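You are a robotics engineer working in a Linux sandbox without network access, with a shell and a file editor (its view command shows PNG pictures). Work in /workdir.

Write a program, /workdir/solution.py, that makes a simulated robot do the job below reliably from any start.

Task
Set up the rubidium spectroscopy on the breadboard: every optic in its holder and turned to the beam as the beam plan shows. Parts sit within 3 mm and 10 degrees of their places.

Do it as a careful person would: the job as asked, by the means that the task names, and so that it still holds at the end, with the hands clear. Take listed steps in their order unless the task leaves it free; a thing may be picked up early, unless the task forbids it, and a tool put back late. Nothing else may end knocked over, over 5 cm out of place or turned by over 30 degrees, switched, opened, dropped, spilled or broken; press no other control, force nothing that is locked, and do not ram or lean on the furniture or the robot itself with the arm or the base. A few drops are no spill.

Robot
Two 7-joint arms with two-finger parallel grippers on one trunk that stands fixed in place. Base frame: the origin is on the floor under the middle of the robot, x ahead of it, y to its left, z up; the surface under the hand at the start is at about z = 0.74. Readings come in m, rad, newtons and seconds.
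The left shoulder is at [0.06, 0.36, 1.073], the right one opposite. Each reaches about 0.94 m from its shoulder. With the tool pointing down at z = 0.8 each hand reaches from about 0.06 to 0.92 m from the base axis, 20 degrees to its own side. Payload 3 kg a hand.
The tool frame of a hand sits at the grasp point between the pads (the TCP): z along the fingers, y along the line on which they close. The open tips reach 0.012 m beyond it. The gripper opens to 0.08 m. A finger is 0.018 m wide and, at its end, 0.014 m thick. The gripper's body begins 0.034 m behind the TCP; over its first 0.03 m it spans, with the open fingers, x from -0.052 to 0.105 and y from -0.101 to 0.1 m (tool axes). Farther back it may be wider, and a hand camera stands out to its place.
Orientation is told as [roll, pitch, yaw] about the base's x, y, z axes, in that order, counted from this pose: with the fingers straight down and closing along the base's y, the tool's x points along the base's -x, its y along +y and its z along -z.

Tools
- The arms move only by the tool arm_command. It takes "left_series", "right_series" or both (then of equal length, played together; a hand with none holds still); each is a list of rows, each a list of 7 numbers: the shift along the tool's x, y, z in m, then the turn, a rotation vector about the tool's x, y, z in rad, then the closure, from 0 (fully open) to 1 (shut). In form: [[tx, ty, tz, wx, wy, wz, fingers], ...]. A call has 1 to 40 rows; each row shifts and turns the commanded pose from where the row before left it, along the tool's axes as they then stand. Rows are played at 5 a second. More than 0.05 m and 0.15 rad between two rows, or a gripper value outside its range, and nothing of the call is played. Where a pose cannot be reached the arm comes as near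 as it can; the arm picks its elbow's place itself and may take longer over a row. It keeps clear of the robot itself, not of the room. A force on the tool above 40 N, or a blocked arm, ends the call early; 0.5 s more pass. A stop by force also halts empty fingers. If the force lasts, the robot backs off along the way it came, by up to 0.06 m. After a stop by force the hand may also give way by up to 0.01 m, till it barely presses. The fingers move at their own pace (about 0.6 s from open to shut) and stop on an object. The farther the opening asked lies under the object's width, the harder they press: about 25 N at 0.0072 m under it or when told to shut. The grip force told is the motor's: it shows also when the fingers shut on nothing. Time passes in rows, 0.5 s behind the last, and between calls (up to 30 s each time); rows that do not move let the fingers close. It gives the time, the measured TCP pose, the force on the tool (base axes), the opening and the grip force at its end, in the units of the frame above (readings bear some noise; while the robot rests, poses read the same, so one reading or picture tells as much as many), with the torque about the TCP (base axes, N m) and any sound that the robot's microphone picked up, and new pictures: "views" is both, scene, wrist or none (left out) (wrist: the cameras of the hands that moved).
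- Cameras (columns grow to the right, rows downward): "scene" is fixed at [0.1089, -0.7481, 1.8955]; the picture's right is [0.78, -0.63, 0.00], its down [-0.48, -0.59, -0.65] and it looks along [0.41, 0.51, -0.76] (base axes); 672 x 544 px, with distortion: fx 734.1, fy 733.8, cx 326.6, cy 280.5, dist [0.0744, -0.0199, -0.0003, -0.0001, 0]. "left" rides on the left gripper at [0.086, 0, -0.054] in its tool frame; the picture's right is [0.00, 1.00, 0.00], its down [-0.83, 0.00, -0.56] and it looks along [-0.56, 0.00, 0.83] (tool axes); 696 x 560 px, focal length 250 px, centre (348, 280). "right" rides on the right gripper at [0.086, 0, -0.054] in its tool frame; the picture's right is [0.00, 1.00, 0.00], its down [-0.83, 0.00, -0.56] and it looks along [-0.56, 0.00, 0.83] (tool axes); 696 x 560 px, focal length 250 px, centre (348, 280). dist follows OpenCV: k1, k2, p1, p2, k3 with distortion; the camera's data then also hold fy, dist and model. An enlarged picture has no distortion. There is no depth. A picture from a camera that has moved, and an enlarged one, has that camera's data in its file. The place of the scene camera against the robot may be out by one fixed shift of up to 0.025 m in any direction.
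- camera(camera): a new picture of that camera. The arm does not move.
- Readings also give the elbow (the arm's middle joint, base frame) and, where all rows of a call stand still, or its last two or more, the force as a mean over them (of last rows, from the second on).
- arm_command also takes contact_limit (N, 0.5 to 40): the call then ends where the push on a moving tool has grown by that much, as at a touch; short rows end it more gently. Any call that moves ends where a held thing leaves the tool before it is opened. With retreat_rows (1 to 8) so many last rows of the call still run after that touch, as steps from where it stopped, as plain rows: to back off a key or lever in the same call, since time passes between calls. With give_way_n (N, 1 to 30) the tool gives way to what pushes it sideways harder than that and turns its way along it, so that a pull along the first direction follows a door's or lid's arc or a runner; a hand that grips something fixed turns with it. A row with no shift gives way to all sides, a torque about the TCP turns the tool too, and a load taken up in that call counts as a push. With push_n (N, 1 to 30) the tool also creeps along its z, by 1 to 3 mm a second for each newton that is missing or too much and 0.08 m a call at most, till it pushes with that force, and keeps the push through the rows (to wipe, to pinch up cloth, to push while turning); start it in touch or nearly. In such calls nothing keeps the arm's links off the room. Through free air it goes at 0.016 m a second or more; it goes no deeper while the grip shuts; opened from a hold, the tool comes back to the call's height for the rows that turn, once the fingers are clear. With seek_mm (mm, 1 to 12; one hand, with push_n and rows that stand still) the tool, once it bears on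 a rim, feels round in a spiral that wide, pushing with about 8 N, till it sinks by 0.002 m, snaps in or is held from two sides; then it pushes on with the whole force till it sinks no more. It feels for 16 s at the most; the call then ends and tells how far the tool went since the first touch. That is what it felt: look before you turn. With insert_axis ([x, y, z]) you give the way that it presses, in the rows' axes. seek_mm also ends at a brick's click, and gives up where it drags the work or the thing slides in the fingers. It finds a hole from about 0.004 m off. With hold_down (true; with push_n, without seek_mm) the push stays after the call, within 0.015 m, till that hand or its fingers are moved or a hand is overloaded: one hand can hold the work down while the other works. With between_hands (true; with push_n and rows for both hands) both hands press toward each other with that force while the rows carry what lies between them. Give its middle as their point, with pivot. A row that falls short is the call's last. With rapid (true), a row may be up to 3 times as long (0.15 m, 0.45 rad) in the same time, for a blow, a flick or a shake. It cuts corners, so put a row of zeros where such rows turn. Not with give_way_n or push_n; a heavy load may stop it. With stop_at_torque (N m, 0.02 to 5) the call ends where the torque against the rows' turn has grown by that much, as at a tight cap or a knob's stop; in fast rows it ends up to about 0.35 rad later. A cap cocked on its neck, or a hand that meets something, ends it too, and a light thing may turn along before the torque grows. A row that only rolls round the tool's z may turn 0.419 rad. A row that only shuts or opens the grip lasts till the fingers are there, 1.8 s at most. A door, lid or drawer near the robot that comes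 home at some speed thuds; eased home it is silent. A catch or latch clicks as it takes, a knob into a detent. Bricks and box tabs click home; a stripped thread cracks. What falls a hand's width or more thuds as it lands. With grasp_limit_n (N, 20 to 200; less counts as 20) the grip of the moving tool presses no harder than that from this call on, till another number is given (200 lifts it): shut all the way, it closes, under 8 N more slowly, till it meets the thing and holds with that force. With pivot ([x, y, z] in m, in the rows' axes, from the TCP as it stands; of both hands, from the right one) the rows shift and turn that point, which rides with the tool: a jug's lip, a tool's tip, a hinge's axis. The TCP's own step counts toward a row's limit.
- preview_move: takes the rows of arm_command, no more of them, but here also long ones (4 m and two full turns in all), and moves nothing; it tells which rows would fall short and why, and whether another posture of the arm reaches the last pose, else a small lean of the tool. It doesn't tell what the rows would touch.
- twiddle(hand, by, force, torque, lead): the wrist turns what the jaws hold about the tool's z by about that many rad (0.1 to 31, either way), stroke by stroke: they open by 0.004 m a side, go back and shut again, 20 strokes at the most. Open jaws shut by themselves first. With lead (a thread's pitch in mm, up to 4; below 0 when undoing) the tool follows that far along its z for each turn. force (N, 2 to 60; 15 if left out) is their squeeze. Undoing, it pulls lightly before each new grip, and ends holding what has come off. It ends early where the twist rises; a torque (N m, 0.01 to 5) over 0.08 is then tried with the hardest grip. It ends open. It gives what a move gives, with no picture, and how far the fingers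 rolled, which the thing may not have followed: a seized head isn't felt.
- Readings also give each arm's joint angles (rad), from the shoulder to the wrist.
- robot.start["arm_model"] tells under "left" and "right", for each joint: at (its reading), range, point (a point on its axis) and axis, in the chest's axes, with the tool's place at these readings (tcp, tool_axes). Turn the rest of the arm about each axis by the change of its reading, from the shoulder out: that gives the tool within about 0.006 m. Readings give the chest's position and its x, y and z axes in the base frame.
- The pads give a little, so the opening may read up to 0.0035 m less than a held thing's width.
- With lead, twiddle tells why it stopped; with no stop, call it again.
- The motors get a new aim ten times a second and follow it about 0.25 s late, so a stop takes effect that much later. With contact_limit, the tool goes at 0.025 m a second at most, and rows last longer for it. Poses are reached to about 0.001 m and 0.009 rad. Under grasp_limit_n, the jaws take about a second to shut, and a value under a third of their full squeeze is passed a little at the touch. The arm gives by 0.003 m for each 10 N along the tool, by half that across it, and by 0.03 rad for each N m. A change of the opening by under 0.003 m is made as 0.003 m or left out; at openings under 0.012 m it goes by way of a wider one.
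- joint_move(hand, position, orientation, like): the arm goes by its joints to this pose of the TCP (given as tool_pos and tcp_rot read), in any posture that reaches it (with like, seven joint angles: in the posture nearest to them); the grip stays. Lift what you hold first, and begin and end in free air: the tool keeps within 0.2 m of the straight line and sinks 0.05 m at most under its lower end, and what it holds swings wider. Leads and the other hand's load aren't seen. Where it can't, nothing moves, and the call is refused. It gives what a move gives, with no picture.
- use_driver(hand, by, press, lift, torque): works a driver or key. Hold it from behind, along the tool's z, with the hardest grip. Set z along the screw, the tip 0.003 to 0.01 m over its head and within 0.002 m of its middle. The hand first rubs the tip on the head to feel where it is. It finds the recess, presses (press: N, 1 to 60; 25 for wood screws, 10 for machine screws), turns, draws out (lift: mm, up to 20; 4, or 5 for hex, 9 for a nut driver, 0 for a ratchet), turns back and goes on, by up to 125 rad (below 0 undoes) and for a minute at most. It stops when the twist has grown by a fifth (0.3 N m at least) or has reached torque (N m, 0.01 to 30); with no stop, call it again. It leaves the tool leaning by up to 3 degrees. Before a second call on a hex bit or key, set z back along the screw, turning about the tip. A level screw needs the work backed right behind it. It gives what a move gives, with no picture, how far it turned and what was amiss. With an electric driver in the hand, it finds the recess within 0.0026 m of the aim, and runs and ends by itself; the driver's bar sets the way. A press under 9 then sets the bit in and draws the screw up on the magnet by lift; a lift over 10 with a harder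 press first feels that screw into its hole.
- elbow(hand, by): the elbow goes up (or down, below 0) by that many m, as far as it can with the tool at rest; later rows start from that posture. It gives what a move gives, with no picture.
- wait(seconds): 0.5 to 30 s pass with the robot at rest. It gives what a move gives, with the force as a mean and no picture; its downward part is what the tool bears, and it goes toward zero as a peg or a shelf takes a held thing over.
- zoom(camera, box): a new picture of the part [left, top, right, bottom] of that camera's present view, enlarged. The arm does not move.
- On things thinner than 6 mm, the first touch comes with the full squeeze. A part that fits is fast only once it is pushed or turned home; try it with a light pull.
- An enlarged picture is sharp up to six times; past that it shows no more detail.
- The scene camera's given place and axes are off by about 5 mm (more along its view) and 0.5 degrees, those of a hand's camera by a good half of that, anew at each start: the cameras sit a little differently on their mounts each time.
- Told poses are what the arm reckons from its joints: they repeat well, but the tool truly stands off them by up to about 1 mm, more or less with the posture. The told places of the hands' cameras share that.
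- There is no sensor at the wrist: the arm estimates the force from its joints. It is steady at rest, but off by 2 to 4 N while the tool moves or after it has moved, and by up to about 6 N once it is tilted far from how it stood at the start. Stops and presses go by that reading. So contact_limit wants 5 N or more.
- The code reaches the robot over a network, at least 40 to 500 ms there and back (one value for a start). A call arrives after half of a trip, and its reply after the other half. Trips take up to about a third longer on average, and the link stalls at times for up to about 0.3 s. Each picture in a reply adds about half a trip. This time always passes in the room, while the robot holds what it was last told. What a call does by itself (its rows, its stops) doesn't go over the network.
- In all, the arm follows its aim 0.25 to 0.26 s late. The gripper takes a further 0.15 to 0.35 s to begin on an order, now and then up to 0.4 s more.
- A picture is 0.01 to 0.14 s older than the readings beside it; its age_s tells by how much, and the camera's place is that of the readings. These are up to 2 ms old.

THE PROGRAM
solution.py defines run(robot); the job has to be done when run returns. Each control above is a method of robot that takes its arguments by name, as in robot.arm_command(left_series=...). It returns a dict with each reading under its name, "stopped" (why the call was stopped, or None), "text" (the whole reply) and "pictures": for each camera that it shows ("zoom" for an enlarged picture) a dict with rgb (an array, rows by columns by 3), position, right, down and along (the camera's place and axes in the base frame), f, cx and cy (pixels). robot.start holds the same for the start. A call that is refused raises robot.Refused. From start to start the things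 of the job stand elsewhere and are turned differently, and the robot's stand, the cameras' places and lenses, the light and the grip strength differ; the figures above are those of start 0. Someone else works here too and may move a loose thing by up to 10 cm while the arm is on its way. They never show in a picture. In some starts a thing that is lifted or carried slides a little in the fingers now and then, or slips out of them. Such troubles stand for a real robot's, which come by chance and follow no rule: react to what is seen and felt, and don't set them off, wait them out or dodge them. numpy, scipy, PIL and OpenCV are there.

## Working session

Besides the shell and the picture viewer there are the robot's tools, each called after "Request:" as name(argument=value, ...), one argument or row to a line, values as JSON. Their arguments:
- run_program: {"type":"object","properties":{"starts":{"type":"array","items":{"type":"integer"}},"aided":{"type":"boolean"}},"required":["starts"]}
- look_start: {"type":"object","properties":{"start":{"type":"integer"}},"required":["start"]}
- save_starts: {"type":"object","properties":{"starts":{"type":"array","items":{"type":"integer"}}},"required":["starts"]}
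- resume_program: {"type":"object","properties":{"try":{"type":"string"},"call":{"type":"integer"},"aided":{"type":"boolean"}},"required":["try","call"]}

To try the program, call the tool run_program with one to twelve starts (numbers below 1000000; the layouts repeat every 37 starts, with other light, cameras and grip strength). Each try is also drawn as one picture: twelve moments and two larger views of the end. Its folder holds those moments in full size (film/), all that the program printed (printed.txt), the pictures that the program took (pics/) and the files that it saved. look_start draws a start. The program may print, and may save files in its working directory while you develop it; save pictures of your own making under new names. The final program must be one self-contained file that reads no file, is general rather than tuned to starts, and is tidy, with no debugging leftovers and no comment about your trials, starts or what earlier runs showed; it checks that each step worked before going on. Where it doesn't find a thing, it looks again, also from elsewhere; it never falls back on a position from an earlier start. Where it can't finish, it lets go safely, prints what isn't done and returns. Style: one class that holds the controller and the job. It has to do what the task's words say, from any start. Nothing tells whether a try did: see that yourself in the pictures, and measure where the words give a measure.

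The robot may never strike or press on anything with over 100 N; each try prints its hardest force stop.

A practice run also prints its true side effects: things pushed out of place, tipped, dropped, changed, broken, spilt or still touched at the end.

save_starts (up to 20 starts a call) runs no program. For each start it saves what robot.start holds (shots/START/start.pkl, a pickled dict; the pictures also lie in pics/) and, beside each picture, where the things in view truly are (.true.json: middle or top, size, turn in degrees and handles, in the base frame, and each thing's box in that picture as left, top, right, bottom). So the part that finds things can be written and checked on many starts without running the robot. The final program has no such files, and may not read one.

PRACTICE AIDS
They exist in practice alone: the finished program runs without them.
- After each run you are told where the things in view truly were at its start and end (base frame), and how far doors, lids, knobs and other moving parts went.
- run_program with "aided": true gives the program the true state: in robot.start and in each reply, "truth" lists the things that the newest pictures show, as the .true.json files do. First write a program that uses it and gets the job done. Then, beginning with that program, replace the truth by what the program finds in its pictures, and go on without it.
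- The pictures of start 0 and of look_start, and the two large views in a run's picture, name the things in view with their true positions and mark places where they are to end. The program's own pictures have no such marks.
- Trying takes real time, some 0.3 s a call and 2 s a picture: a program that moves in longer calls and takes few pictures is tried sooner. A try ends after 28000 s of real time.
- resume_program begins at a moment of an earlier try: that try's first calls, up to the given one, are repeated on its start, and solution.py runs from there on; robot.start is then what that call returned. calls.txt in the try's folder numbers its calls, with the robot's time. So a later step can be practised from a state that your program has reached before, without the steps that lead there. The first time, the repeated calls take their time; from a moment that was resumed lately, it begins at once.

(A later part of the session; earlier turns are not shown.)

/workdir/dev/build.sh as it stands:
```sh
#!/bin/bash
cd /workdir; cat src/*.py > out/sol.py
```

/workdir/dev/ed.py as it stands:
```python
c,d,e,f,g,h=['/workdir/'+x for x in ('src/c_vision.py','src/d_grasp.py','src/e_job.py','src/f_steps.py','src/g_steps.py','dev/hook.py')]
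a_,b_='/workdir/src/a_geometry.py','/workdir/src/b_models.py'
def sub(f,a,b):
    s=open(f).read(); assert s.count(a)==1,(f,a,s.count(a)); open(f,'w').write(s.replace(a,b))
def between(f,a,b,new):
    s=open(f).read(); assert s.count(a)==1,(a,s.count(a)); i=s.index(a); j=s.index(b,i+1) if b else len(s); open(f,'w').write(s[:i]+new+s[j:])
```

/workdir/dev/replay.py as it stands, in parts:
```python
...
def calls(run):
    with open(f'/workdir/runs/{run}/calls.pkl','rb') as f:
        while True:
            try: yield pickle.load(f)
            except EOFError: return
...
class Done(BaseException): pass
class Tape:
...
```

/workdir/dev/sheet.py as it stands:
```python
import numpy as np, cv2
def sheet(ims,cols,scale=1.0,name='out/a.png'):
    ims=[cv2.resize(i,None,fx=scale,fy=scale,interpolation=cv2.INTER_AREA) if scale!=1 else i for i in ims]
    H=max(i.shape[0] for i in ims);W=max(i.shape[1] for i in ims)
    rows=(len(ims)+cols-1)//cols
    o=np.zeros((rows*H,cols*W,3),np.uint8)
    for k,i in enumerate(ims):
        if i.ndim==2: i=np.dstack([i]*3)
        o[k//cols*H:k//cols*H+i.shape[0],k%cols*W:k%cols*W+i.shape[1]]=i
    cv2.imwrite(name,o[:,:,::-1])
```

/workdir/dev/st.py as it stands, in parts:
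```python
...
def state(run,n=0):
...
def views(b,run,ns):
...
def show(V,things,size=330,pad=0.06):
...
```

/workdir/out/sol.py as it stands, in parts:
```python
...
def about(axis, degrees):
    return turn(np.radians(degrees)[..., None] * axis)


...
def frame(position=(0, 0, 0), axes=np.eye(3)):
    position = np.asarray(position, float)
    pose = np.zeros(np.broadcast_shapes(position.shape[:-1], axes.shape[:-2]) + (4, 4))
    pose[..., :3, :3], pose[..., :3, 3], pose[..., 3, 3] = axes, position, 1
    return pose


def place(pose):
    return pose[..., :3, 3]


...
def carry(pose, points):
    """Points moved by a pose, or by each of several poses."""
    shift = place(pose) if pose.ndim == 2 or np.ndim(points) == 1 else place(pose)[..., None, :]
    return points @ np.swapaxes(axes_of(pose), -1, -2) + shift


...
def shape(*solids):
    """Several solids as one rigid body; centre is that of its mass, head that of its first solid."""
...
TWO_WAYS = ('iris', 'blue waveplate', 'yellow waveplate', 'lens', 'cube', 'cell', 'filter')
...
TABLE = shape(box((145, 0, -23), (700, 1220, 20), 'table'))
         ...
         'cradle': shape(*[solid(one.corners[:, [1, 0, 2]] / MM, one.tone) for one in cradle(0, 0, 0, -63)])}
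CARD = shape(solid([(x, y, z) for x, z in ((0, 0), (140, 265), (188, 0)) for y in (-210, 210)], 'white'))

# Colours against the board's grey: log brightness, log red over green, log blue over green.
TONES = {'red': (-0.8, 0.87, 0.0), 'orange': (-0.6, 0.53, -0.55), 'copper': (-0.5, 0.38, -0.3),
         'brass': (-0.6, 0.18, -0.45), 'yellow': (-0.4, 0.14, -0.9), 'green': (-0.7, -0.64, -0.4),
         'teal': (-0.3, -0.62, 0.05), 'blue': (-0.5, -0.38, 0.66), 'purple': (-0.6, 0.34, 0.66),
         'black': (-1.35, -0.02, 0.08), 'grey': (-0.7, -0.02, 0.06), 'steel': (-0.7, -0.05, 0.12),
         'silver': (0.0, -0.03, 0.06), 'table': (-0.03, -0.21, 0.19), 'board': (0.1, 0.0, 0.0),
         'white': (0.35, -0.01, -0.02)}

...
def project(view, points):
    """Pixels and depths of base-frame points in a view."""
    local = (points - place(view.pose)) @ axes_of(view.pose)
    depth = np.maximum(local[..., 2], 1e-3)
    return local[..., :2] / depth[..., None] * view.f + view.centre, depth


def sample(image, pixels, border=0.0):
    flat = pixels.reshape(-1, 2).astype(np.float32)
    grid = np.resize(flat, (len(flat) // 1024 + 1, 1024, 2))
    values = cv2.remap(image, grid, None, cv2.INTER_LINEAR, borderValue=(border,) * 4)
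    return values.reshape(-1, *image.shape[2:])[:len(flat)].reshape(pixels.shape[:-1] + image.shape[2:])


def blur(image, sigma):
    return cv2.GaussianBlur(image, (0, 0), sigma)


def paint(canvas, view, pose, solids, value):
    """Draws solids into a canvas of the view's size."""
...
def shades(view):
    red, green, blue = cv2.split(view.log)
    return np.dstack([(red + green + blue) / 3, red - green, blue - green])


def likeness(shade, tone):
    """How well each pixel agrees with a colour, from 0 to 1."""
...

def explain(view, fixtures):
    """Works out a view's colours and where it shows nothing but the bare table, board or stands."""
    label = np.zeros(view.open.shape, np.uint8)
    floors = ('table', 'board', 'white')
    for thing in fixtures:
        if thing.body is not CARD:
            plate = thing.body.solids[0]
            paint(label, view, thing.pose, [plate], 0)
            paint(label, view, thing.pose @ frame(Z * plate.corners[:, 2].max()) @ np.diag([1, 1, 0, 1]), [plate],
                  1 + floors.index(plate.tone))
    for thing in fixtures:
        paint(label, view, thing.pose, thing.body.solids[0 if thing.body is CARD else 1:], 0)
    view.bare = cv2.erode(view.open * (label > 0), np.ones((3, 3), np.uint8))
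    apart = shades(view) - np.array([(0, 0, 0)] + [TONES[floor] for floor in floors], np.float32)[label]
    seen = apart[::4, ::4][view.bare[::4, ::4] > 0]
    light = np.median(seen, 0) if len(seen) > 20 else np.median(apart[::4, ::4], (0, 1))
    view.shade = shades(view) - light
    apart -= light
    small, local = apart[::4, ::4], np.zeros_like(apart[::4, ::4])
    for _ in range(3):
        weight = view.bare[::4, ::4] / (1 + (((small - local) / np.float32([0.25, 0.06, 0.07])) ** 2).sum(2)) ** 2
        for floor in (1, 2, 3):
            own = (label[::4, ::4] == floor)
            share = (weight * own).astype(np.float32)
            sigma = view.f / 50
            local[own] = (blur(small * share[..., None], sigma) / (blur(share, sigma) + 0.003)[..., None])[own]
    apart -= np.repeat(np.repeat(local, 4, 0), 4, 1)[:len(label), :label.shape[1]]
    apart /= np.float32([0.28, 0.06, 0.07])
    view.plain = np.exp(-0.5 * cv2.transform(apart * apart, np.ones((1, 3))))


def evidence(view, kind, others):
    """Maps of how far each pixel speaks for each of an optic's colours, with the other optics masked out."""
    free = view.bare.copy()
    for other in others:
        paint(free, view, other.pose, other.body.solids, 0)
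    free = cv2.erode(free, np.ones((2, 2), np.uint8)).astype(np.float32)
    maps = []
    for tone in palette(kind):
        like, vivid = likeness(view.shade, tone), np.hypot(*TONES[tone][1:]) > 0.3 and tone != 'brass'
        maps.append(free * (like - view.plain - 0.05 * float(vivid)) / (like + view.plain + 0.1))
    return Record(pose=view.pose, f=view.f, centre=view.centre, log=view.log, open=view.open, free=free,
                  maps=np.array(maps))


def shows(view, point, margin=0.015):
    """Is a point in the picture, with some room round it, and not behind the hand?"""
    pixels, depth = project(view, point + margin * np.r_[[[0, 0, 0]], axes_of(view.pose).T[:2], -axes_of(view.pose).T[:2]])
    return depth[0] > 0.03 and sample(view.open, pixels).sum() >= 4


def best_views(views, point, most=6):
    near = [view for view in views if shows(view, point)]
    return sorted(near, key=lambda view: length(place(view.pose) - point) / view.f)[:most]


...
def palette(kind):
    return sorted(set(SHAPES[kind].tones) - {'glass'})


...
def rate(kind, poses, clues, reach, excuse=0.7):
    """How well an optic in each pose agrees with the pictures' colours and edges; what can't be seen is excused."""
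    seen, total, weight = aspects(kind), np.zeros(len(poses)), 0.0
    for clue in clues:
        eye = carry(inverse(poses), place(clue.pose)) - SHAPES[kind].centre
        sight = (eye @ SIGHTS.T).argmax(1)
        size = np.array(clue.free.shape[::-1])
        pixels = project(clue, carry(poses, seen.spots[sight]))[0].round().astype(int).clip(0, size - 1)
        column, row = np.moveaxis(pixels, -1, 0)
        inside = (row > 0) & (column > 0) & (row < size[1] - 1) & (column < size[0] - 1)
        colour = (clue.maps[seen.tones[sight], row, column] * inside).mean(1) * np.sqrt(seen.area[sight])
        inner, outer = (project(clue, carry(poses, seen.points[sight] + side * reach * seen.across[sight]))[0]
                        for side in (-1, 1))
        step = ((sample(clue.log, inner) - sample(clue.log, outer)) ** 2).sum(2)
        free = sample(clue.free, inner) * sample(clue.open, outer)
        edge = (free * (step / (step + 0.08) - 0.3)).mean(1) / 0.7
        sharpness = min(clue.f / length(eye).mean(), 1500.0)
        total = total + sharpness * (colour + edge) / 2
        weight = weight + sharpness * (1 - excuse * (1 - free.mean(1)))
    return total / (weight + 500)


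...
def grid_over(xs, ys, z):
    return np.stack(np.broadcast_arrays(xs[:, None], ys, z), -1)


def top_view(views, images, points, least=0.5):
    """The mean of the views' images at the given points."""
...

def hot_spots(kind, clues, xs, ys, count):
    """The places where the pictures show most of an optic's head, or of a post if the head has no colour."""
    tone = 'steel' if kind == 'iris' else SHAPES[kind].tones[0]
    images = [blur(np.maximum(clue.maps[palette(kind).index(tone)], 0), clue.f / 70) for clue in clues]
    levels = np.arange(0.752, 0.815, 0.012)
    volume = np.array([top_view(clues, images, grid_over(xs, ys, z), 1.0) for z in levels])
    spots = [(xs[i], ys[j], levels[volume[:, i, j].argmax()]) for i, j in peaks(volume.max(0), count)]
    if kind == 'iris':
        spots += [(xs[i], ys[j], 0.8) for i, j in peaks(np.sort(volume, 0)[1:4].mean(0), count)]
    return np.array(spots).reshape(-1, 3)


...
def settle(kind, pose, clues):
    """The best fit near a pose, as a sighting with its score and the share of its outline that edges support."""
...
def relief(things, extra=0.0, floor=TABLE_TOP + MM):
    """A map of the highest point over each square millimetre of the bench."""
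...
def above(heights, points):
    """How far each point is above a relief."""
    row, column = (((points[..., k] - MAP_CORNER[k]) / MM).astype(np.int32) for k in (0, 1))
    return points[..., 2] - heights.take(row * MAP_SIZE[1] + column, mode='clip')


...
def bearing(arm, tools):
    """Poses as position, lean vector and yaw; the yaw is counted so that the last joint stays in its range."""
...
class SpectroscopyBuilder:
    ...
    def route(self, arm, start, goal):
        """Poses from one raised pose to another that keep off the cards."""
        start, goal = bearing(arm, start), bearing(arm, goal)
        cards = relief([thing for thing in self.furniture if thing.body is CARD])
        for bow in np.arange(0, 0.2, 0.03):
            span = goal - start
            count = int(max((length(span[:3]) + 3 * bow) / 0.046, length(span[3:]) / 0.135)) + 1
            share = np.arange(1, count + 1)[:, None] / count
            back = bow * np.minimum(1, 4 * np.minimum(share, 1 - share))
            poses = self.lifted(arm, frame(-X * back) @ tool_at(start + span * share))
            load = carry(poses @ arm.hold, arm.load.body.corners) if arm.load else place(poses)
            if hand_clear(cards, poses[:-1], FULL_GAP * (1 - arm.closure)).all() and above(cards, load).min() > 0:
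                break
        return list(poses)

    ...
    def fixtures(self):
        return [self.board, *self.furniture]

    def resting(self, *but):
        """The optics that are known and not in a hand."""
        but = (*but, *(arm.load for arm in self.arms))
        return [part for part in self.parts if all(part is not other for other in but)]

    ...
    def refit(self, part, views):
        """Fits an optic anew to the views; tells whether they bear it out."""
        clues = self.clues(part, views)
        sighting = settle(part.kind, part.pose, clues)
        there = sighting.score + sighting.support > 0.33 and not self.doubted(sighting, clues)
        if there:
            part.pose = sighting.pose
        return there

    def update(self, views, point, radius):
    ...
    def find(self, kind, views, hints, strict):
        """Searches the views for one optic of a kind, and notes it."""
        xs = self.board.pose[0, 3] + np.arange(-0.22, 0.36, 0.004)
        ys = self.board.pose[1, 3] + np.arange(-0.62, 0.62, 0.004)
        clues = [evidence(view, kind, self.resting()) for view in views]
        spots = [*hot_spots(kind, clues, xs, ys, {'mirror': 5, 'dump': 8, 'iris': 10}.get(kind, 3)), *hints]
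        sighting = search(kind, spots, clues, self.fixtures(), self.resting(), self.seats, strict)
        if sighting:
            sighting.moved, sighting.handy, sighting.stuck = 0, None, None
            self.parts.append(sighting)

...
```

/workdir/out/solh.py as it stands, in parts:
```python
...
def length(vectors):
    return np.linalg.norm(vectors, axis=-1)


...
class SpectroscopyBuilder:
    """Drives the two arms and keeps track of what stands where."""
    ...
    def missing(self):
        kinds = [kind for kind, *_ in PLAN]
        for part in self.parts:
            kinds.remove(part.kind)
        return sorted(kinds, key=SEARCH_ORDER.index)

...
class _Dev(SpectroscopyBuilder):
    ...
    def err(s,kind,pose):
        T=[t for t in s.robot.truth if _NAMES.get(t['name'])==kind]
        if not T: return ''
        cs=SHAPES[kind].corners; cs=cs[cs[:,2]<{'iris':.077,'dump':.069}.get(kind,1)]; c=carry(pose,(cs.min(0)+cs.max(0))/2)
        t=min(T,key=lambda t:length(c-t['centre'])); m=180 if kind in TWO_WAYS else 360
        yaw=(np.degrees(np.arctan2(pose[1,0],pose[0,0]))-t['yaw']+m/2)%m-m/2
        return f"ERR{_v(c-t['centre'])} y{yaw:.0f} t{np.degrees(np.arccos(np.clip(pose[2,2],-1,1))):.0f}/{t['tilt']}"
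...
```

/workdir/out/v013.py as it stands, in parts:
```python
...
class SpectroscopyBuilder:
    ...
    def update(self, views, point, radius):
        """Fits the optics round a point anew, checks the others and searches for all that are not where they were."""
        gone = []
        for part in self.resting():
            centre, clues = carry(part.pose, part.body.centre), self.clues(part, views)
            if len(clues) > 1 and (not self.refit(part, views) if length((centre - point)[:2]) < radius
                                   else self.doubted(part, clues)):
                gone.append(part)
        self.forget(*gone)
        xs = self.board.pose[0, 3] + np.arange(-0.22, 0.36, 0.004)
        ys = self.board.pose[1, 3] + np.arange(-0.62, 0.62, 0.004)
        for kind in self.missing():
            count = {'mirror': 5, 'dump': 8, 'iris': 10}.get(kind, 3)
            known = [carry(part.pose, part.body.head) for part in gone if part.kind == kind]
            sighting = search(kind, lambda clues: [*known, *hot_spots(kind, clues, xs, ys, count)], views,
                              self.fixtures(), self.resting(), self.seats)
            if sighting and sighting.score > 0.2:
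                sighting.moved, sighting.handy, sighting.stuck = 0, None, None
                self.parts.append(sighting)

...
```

View /workdir/out/a.png

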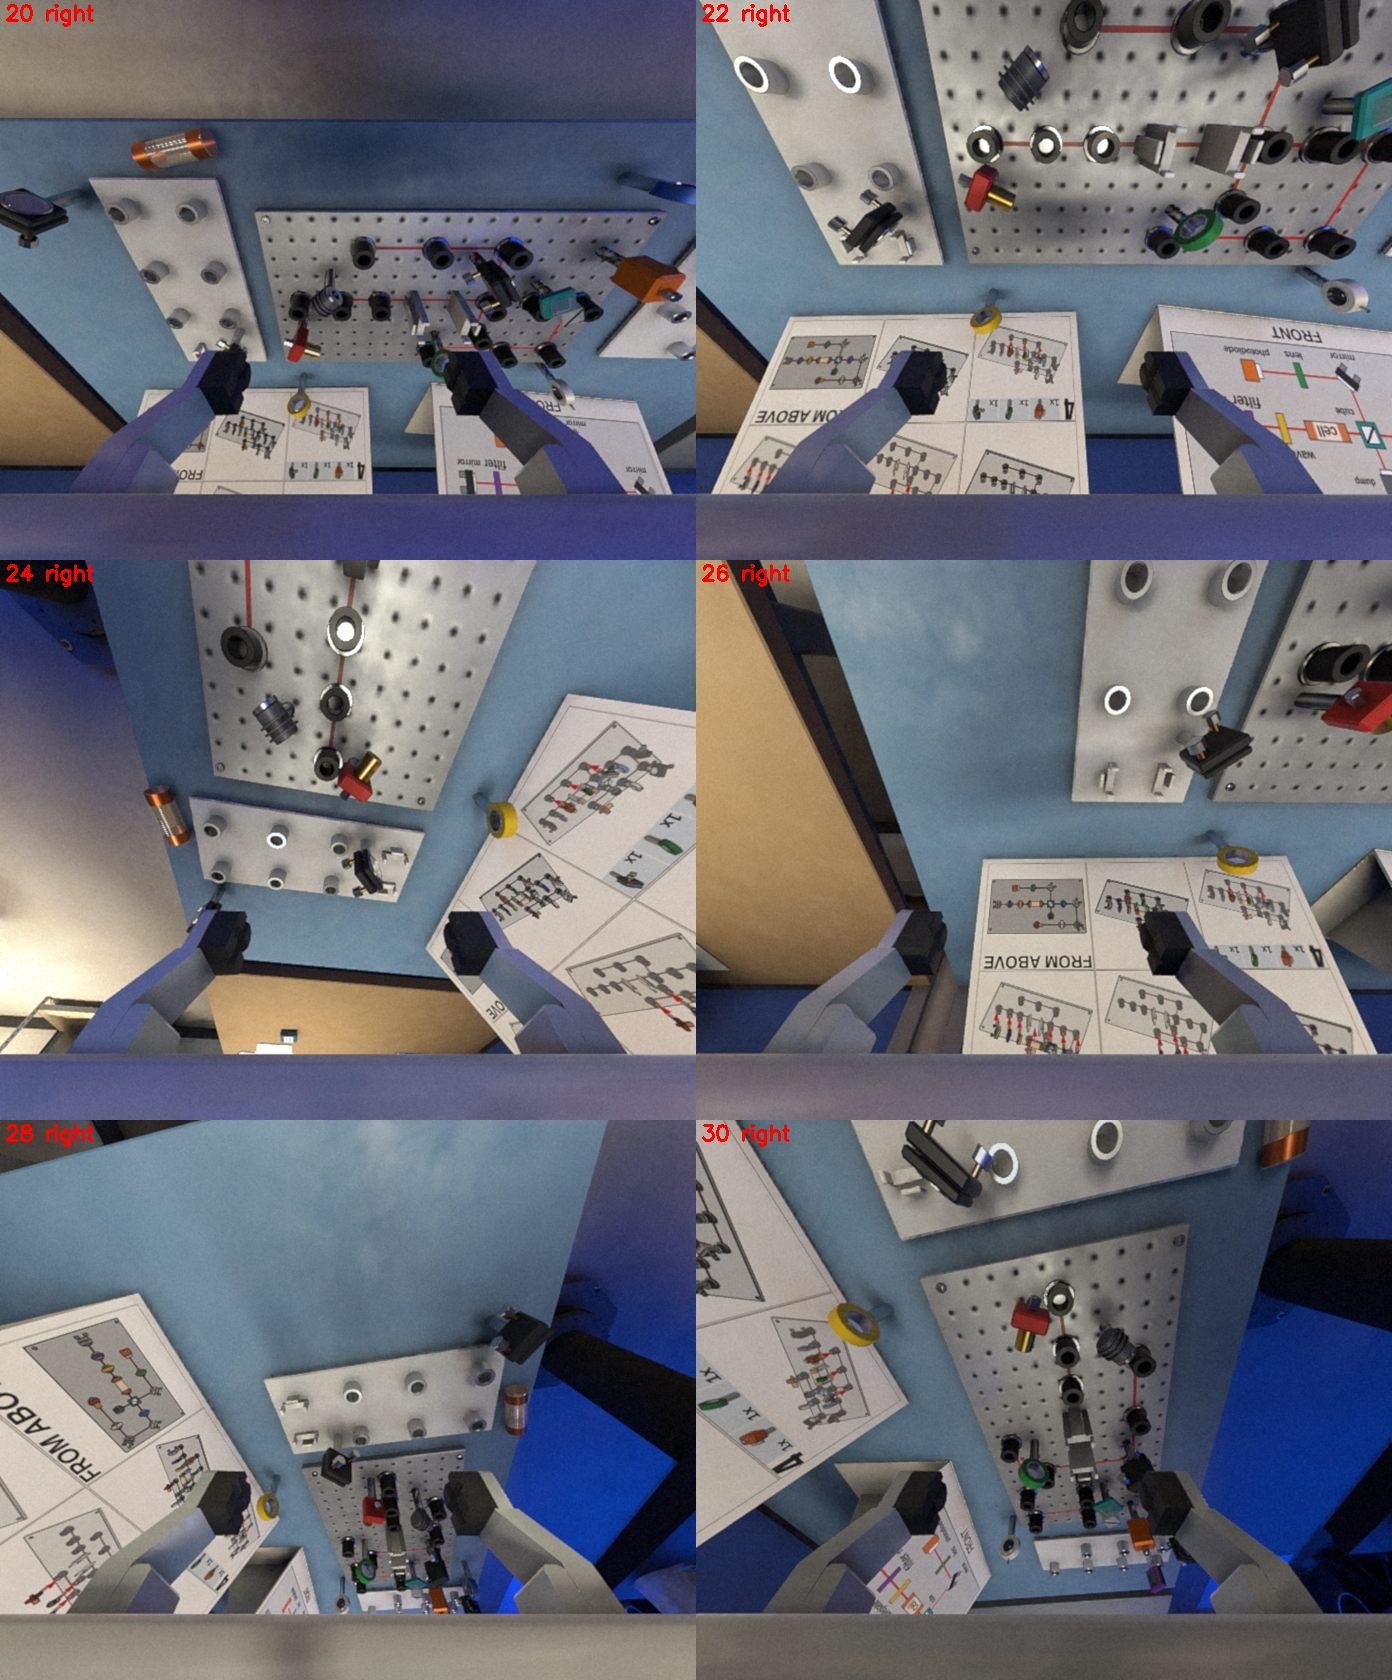

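```bash
cd /workdir/dev && cat > /tmp/p2.py <<'EOF'
from ed import *
between(c,"def explain(view, fixtures):","def evidence(",'''def explain(view, fixtures):
    """Works out a view's colours and where it shows nothing but the bare table, board, stands or cards."""
    label = np.zeros(view.open.shape, np.uint8)
    floors = ('table', 'board', 'white', 'card')
    for thing in fixtures:
        plate, face = thing.body.solids[0], CARD_FACE
        if thing.body is not CARD:
            face = frame(Z * plate.corners[:, 2].max()) @ np.diag([1, 1, 0, 1])
        paint(label, view, thing.pose, [plate], 0)
        paint(label, view, thing.pose @ face, [plate], 1 + floors.index(plate.tone))
    for thing in fixtures:
        paint(label, view, thing.pose, thing.body.solids[1:], 0)
    view.bare = cv2.erode(view.open * (label > 0), np.ones((3, 3), np.uint8))
    apart = shades(view) - np.array([(0, 0, 0)] + [TONES[floor] for floor in floors], np.float32)[label]
    seen = apart[::4, ::4][(view.bare * (label < 4))[::4, ::4] > 0]
    light = np.median(seen, 0) if len(seen) > 20 else np.median(apart[::4, ::4], (0, 1))
    view.shade = shades(view) - light
    apart -= light
    small, local = apart[::4, ::4], np.zeros_like(apart[::4, ::4])
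    for _ in range(3):
        weight = view.bare[::4, ::4] / (1 + (((small - local) / np.float32([0.25, 0.06, 0.07])) ** 2).sum(2)) ** 2
        for floor in range(1, len(floors) + 1):
            own = (label[::4, ::4] == floor)
            share = (weight * own).astype(np.float32)
            sigma = view.f / 50
            local[own] = (blur(small * share[..., None], sigma) / (blur(share, sigma) + 0.003)[..., None])[own]
    apart -= np.repeat(np.repeat(local, 4, 0), 4, 1)[:len(label), :label.shape[1]]
    apart /= np.float32([0.28, 0.06, 0.07])
    view.plain = np.exp(-0.5 * cv2.transform(apart * apart, np.ones((1, 3))))


''')
sub(b_,"""for y in (-210, 210)], 'white'))
""","""for y in (-210, 210)], 'card'))
# Flattens a card onto the lower part of its front face.
CARD_FACE = np.array([[0, 0, 0.21, 0], [0, 1, 0, 0], [0, 0, 0.4, 0], [0, 0, 0, 1]])
""")
sub(b_,"""'white': (0.35, -0.01, -0.02)}""","""'white': (0.35, -0.01, -0.02), 'card': (0.3, 0.03, -0.02)}""")
sub(c,'''def hot_spots(kind, clues, xs, ys, count):
    """The places where the pictures show most of an optic's head, or of a post if the head has no colour."""''',
'''def hot_spots(kind, clues, xs, ys, count, cards):
    """The places before the cards where the pictures show most of an optic's head, or of a colourless one's post."""''')
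sub(c,"""    volume = np.array([top_view(clues, images, grid_over(xs, ys, z), 1.0) for z in levels])
""","""    volume = np.array([top_view(clues, images, grid_over(xs, ys, z), 1.0) * (above(cards, grid_over(xs, ys, z)) > 0)
                       for z in levels])
""")
sub(e,"""        spots = [*hot_spots(kind, clues, xs, ys, {'mirror': 5, 'dump': 8, 'iris': 10}.get(kind, 3)), *hints]
""","""        count = {'mirror': 5, 'dump': 8, 'iris': 10}.get(kind, 3)
        spots = [*hot_spots(kind, clues, xs, ys, count, self.cards()), *hints]
""")
sub(e,"""        start, goal = bearing(arm, start), bearing(arm, goal)
        cards = relief([thing for thing in self.furniture if thing.body is CARD])
""","""        start, goal, cards = bearing(arm, start), bearing(arm, goal), self.cards()
""")
sub(e,"""    def resting(self, *but):""","""    def cards(self):
        return relief([thing for thing in self.furniture if thing.body is CARD])

    def resting(self, *but):""")
EOF
PYTHONPATH=. python /tmp/p2.py; cat t5.py par.sh off.py; cat > t22.py <<'EOF'
from st import *
import sys
run='016_start15'
b=state(run,30); V=views(b,run,[22,24,26,30])
ims=[]
for v in V:
    explain(v,[Record(body=TABLE,pose=b.board.pose),*b.fixtures()])
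    ims.append(np.dstack([(v.plain*v.bare*200+55*v.bare).astype(np.uint8)]*3))
    lab=v.bare>0
    card=[f for f in b.furniture if f.body is CARD and f.side<0][0]
    pts=carry(card.pose,np.c_[np.full(40,0.004),np.linspace(-.2,.2,40),np.full(40,0.0075)])
    px,d=project(v,pts); ok=sample(v.open,px)>0
    print(np.median(sample(v.shade.astype(np.float32),px[ok]),0))
sheet(ims,2,name='/workdir/out/a.png')
EOF
python t22.py
```

```text
from t8 import *
def tc(t): return np.array(t['centre'])
def err(r,T):
    k=r.kind; cs=r.body.corners[r.body.corners[:,2]<{'iris':.077,'dump':.069}.get(k,1)]
    c=carry(r.pose,(cs.min(0)+cs.max(0))/2); t=min([t for t in T if NAMES.get(t['name'])==k],key=lambda t:length(c-tc(t)))
    yaw=np.degrees(np.arctan2(r.pose[1,0],r.pose[0,0]))-t['yaw']; m=180 if k in TWO_WAYS else 360
    return length(c-tc(t))*1e3,(yaw+m/2)%m-m/2,np.degrees(np.arccos(np.clip(r.pose[2,2],-1,1)))-t['tilt']
ORDER=list(SEARCH_ORDER)
if __name__=='__main__':
  for s in map(int,sys.argv[1:]):
    V,T,fx=scene(s); t0=time.time(); b=builder(s); b.parts=[]
    for v in V: explain(v,fx)
    b.update(V,place(b.board.pose),2); o=[]
    for r in b.parts:
        e,y,tl=err(r,T); o.append(f"{r.kind[:3]}{r.score*100:.0f}"+(f"[{e:.0f}mm {y:.0f}° {tl:.0f}°]" if e>3 or abs(y)>5 or (abs(tl)>4 and r.kind!='cell') else ''))
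    print(s,' '.join(o),b.missing(),f't{time.time()-t0:.0f}',flush=True)
    pickle.dump([(f.kind,f.pose) for f in b.parts],open(f'out/p{s}.pkl','wb'))
#!/bin/bash
# par.sh script : runs starts 0..11 on two cores
export OMP_NUM_THREADS=1 OPENBLAS_NUM_THREADS=1
python $1 0 1 2 3 4 5 > out/a.txt 2>&1 &
sleep 3; python $1 6 7 8 9 10 11 > out/b.txt 2>&1; wait; cat out/a.txt out/b.txt
import sys,pickle,time,os; sys.path[:0]=['/workdir/out','/workdir/dev']
os.system('/workdir/dev/build.sh')
from sol import *
from sheet import sheet
from models import NAMES
R0=np.diag([-1.,1,-1])
def hand_solids(g=80):
    return [box((0,0,-50),(48,208,32),'steel')]+[solid([(x,s*y,z) for x in(-10.5,10.5) for y,z in((g/2,12),(g/2+15,12),(g/2,-34),(g/2+27,-24),(g/2+27,-34))],'steel') for s in(-1,1)]
def survey(s):
    V=[]; L=pickle.load(open(f'/workdir/runs/007_start{s}/log.pkl','rb')); hs=hand_solids()
    for d in L:
        for h,p in d['pictures'].items():
            p['rgb']=cv2.imdecode(p['rgb'],1); st=d['state']
            tool=frame(st[h+'_tool_pos'],Rotation.from_euler('xyz',st[h+'_tcp_rot']).as_matrix()@R0)
            v=develop(p,np.eye(4),[(tool,hs)]); v.side=1 if h=='left' else -1; v.rgb=p['rgb']; V.append(v)
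    T={}
    for d in L:
        for t in d.get('truth') or []: T[(t['name'],tuple(np.round(t['centre'],2)))]=t
    return V,list(T.values())
def dr(v,b,P,im,k,col=(0,255,0),off=(0,0)):
    pts,ac,rim=outline(b,carry(inverse(P),place(v.pose)),1500); px,d=project(v,carry(P,pts))
    for p in px[d>0.02]: cv2.circle(im,tuple(np.round(((p-off+.5)*k-.5)*16).astype(int)),10,col,-1,cv2.LINE_AA,4)
def scene(s):
    V,T=survey(s); B,mounts,F=pickle.load(open(f'/workdir/out/f{s}.pkl','rb'))
    for v in V: v.pose=v.told@mounts[v.side]
    fx=[Record(body=TABLE,pose=B),Record(body=BOARD,pose=B)]+[Record(body=CARD if c else STANDS[sd],pose=P,side=sd) for sd,c,P in F]
    return V,T,fx
[ 0.34554872  0.02099762 -0.00651279]
[0.28412527 0.02600357 0.00631619]
[0.2887525  0.00556076 0.02006846]
[ 0.44351745  0.01664026 -0.00213253]
```

View /workdir/out/a.png

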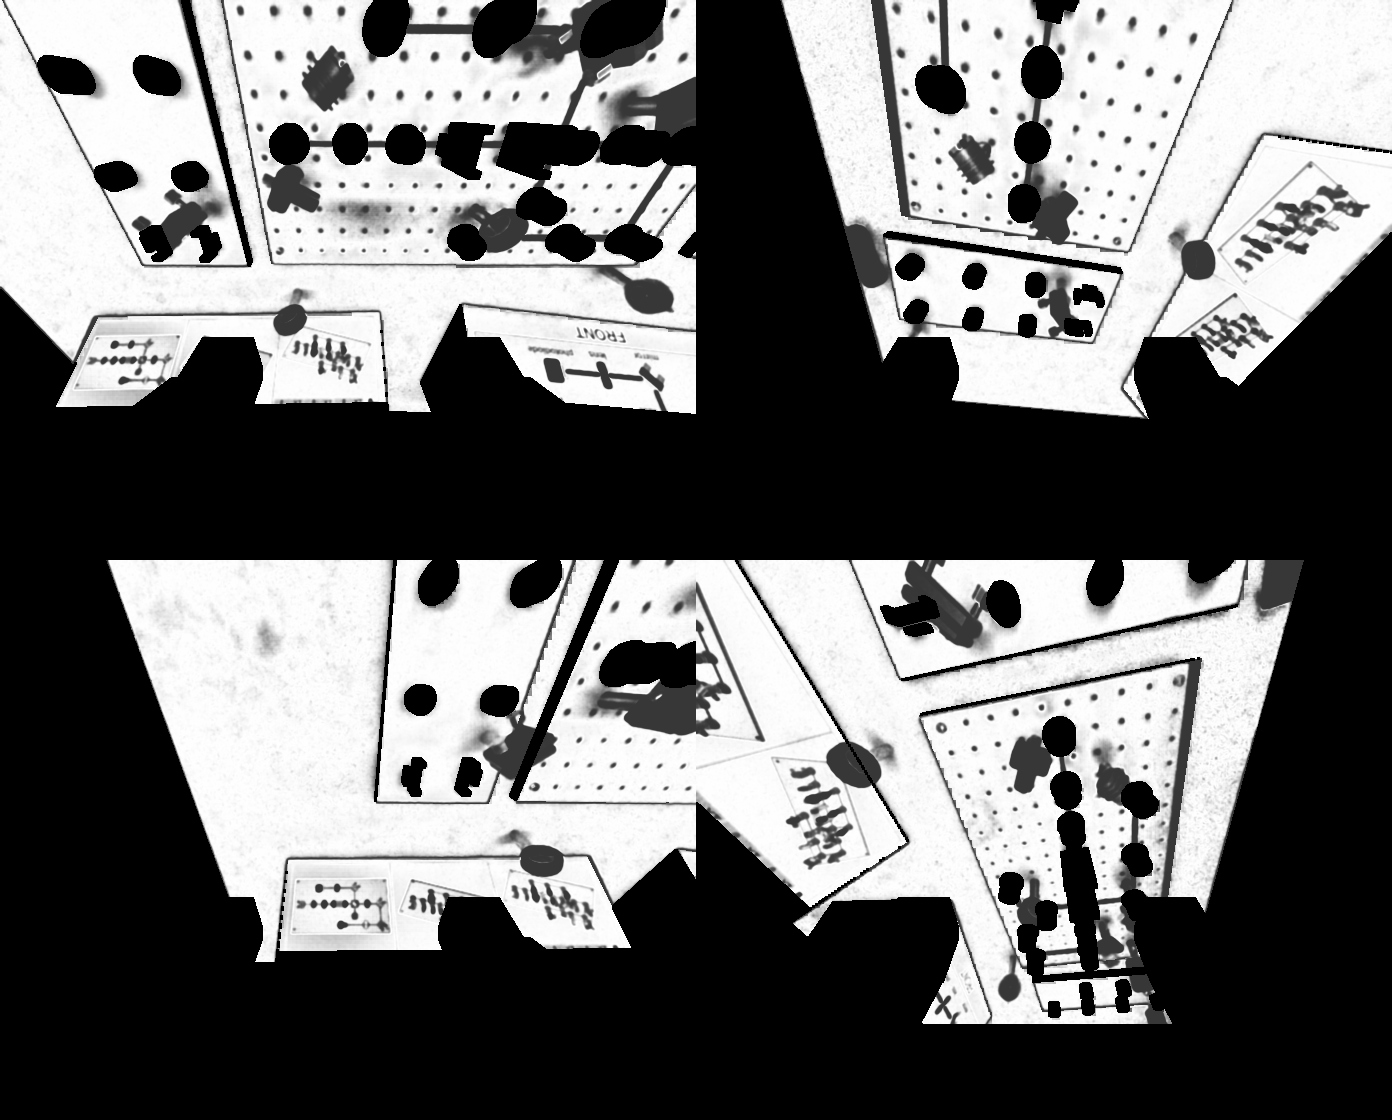

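```bash
cd /workdir/dev && cat > t23.py <<'EOF'
# first survey of recorded runs with the current program
from replay import *
from solh import _NAMES
import sys
for run in sys.argv[1:]:
    class K(Dev):
        def say(s,*a): pass
        def take_stock(s,views):
            t=time.time(); SpectroscopyBuilder.take_stock(s,views); s.dt=time.time()-t; raise Done('')
    T=[]
    for n,(nm,kw,r) in enumerate(calls(run)):
        if isinstance(r,dict): T+=r.get('truth') or []
        if n>30: break
    b=K(Rec(Tape(run,99),False))
    try: b.run()
    except Done: pass
    b.robot.truth=T; o=[]
    for p in b.parts:
        e=b.err(p.kind,p.pose); bad=''
        if e:
            v=np.array(e[4:e.index(')')].split(),float); y=float(e.split(' y')[1].split()[0])
            bad=e if length(v)>3.5 or abs(y)>5 else ''
        o.append(f'{p.kind[:3]}{p.score*100:.0f}{bad}')
    print(run,' '.join(o),b.missing(),f't{b.dt:.0f}',flush=True)
EOF
export OMP_NUM_THREADS=1 OPENBLAS_NUM_THREADS=1; (python t23.py 016_start15 016_start14 016_start13 016_start12 > /tmp/a.txt 2>&1 & sleep 3; python t23.py 016_start11 016_start10 016_start9 016_start5 > /tmp/b.txt 2>&1; wait); cat /tmp/a.txt /tmp/b.txt
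```

```text
016_start15 col58 pho52 yel38 len55 cub45 fil39 blu37 cel38 mir45 mir43 mir42 mir40 dum47 iri39 [] t31
016_start14 col59 pho47 yel45 len48 cub41 fil47 blu50 cel39 mir52 mir48 mir46 mir40 dum39 iri33 [] t37
016_start13 col54 pho42 yel53 len41 cub45 fil45 blu45 cel43 mir51 mir48 mir45 dum38 iri33 mir23ERR(-15.0 -1.3 -0.2) y179 t0/0 [] t34
016_start12 col43 pho40 yel55 fil48 blu46 cel53 mir59 mir47 mir46 mir39 dum43 iri34 len32 cub30 [] t37
016_start11 col37 pho42 yel35 len49 cub40 fil39 cel35 mir45 mir42 mir36 dum44 blu28 mir29 iri30 [] t36
016_start10 col44 pho55 len41 cub43 fil48 blu60 cel40 mir55 mir53 mir44 mir36 dum41 iri42 yel31 [] t27
016_start9 col55 yel35 len39 cub38 blu48 cel43 mir46 mir47 mir46 mir38 dum55 iri36 pho33 fil25 [] t29
016_start5 col57 pho51 yel45 len41 cub38 fil54 blu59 cel46 mir53 mir52 mir51 mir49 dum41 iri34 [] t20
```

```bash
cd /workdir && grep -n -i "STOCK\|mirror" runs/016_start13/log.txt | cut -c1-230 | head -30; cat > dev/t24.py <<'EOF'
from replay import *
import sys
run=sys.argv[1]
class K(Dev):
    def say(s,*a): pass
    def take_stock(s,views):
        SpectroscopyBuilder.take_stock(s,views); s.V=views; raise Done('')
b=K(Rec(Tape(run,99),False))
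try: b.run()
except Done: pass
from st import show
p=min(b.parts,key=lambda p:p.score); print(p.kind,p.score,p.support,place(p.pose))
V=best_views(b.V,carry(p.pose,p.body.head),8); show(V,[(p.body,p.pose)])
EOF
cd dev; python t24.py 016_start13
```

```text
1:[30 43s 230r] STOCK board (635.4 110.1 753.0) missing [] ['coll54', 'phot42', 'yell53', 'lens41', 'cube45', 'filt45', 'blue45', 'cell43', 'mirr51', 'mirr46', 'mirr45', 'dump38', 'iris33', 'mirr23'] ['0.40', '0.42', '0.39', '0.41
2:[30 43s 268r] MOVE mirror>socket left c0.1 w38 g53 lean0/0 from(758.4 108.8 753.0) t38
31:[126 227s 555r] STOCK board (635.4 110.1 753.0) missing [] ['coll54', 'phot42', 'yell53', 'lens41', 'cube45', 'filt45', 'blue45', 'cell43', 'mirr51', 'mirr46', 'mirr45', 'dump38', 'mirr23', 'iris36'] ['0.35', '0.38', '0.32', '0
43:[151 299s 661r] MOVE mirror>HOME left c0.1 w38 g53 lean0/0 from(777.6 495.4 751.2) t1
98:[268 501s 980r] MOVE mirror>HOME left c0.1 w38 g53 lean0/0 from(627.0 328.7 752.7) t1
mirror 0.23238602151971355 0.34276361411026035 [ 0.43115229 -0.21029538  0.73982477]
```

View /workdir/out/a.png

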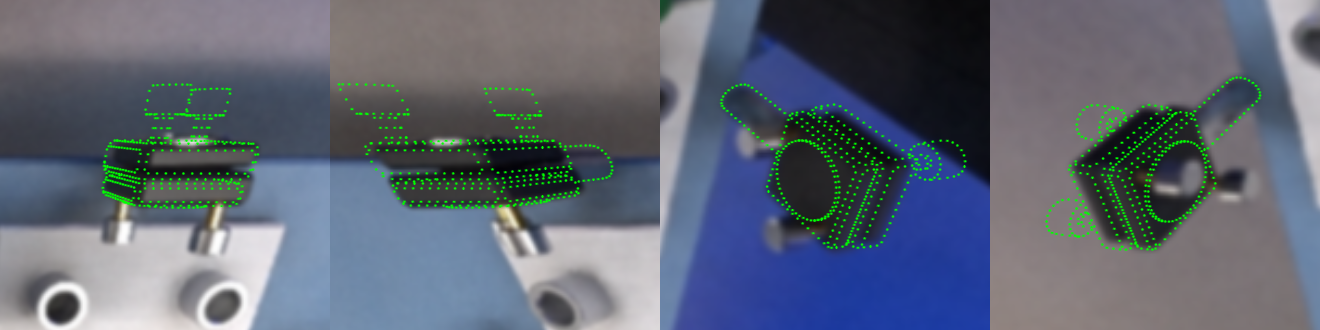

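```bash
cd /workdir/dev && cat > /tmp/p3.py <<'EOF'
from ed import *
sub(c,"""    label = np.zeros(view.open.shape, np.uint8)
    floors = ('table', 'board', 'white', 'card')
""","""    floors = ('table', 'board', 'white', 'card')
    label = np.full(view.open.shape, len(floors) + 1, np.uint8)
""")
sub(c,"""    view.bare = cv2.erode(view.open * (label > 0), np.ones((3, 3), np.uint8))
""","""    view.clear = cv2.erode(view.open * (label > 0), np.ones((3, 3), np.uint8))
    label[label > len(floors)] = 0
    view.bare = cv2.erode(view.open * (label > 0), np.ones((3, 3), np.uint8))
""")
between(c,"def evidence(","def shows(",'''def evidence(view, kind, others):
    """Maps of how far each pixel speaks for each of an optic's colours, with the other optics masked out."""
    clear = view.clear.copy()
    for other in others:
        paint(clear, view, other.pose, other.body.solids, 0)
    clear = cv2.erode(clear, np.ones((2, 2), np.uint8)).astype(np.float32)
    bare, maps = clear * view.bare, []
    for tone in palette(kind):
        like, vivid = likeness(view.shade, tone), np.hypot(*TONES[tone][1:]) > 0.3 and tone != 'brass'
        maps.append(bare * (like - view.plain - 0.05 * float(vivid)) / (like + view.plain + 0.1))
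    return Record(pose=view.pose, f=view.f, centre=view.centre, log=view.log, open=view.open, clear=clear, bare=bare,
                  maps=np.array(maps))


''')
sub(c,"size = np.array(clue.free.shape[::-1])","size = np.array(clue.open.shape[::-1])")
sub(c,"""        free = sample(clue.free, inner) * sample(clue.open, outer)
        edge = (free * (step / (step + 0.08) - 0.3)).mean(1) / 0.7
""","""        clear = sample(clue.clear, inner) * sample(clue.open, outer)
        edge = (clear * (step / (step + 0.08) - 0.3)).mean(1) / 0.7
        unseen = 1 - (clear + clue.bare[row, column] * inside).mean(1) / 2
""")
sub(c,"weight = weight + sharpness * (1 - excuse * (1 - free.mean(1)))","weight = weight + sharpness * (1 - excuse * unseen)")
sub(e,"""        sighting = settle(part.kind, part.pose, clues)
        there =""","""        sighting = settle(part.kind, part.pose, clues)
        if part.kind not in TWO_WAYS:
            reverse = settle(part.kind, sighting.pose @ frame(axes=about(Z, 180)), clues)
            if reverse.score + reverse.support > sighting.score + sighting.support + 0.04:
                sighting = reverse
        there =""")
EOF
PYTHONPATH=. python /tmp/p3.py; grep -n "\.free\b" ../src/*.py *.py | head; export OMP_NUM_THREADS=1 OPENBLAS_NUM_THREADS=1; (python t23.py 016_start15 016_start14 016_start13 016_start12 > /tmp/a.txt 2>&1 & sleep 3; python t23.py 016_start11 016_start10 016_start9 016_start5 > /tmp/b.txt 2>&1; wait); cat /tmp/a.txt /tmp/b.txt; cd ..; dev/par.sh dev/t5.py
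```

```text
t15.py:34:        free=sample(clues[0].free,project(v,carry(p.pose,p.body.skin[::5,:3]))[0]).mean()
016_start15 col58 pho52 yel37 len55 cub45 fil39 blu38 cel39 mir46 mir45 mir42 mir40 dum47 iri39 [] t27
016_start14 col59 pho47 yel45 len48 cub41 fil48 blu50 cel39 mir52 mir48 mir47 mir41 dum39 iri33 [] t30
016_start13 col53 pho42 yel52 len42 cub44 fil45 blu45 cel43 mir51 mir48 mir46 mir39 dum37 iri34 [] t21
016_start12 col44 pho40 yel55 len39 fil48 blu46 cel53 mir58 mir46 mir46 mir39 dum43 iri34 cub30 [] t34
016_start11 col41 pho42 yel35 len50 cub40 fil40 cel35 mir45 mir42 mir40 mir33 dum44 blu31 iri30 [] t39
016_start10 col44 pho55 yel38 len41 cub42 fil48 blu60 cel40 mir55 mir53 mir44 mir41 dum41 iri41 [] t19
016_start9 col53 pho34 yel35 len40 cub37 blu48 cel43 mir46 mir47 mir45 mir41 dum55 iri36 fil30 [] t23
016_start5 col56 pho51 yel46 len40 cub38 fil53 blu59 cel46 mir53 mir52 mir50 mir50 dum41 iri34 [] t18
0 col49 pho43 yel55 len41 cub34 fil48 blu44 cel50 mir52 mir51 mir44 mir38 dum43 iri30 [] t30
1 col39 pho44 yel37 len48 cub36 fil39 blu51 cel48 mir51 mir49 mir43 mir41 dum48 iri40 [] t18
2 col50 pho47 yel49 len56 cub39 fil49 blu42 cel45 mir52 mir46 mir45 mir43 dum42 iri33 [] t23
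3 col55 pho52 yel49 len37 cub38 fil42 blu48 cel52 mir54 mir53 mir44 mir53 dum48 iri41 [] t22
4 col53 pho35 yel41 len41 blu39 cel47 mir50 mir48 mir50 mir41 dum45 cub30 fil32 iri28 [] t35
5 col57 pho50 yel46 len40 cub38 fil53 blu60 cel47 mir53 mir52 mir49 mir49 dum40 iri32 [] t24
6 col44 pho47 yel41 len39 fil39 blu48 cel51 mir45 mir45 mir43 mir39 dum51 iri38 cub30 [] t33
7 col44 pho44 yel39 len51 cub49 fil43 blu49 cel45 mir53 mir50 mir49 mir46 dum43 iri32 [] t25
8 col50 pho46 yel55 len40 cub40 fil45 blu40 cel36 mir55 mir52 mir44 mir42 dum44 iri39 [] t24
9 col53 yel36 len39 cub38 blu49 cel43 mir45 mir49 mir45 mir41 dum55 iri36 pho33 fil30 [] t21
10 col43 pho56 yel36 len40 cub42 fil49 blu60 cel41 mir55 mir53 mir43 mir42 dum39 iri41 [] t19
11 col41 pho40 yel36 len51 cub42 fil41 blu34 cel36 mir43 mir42 mir41 mir34 dum47 iri32 [] t23
```

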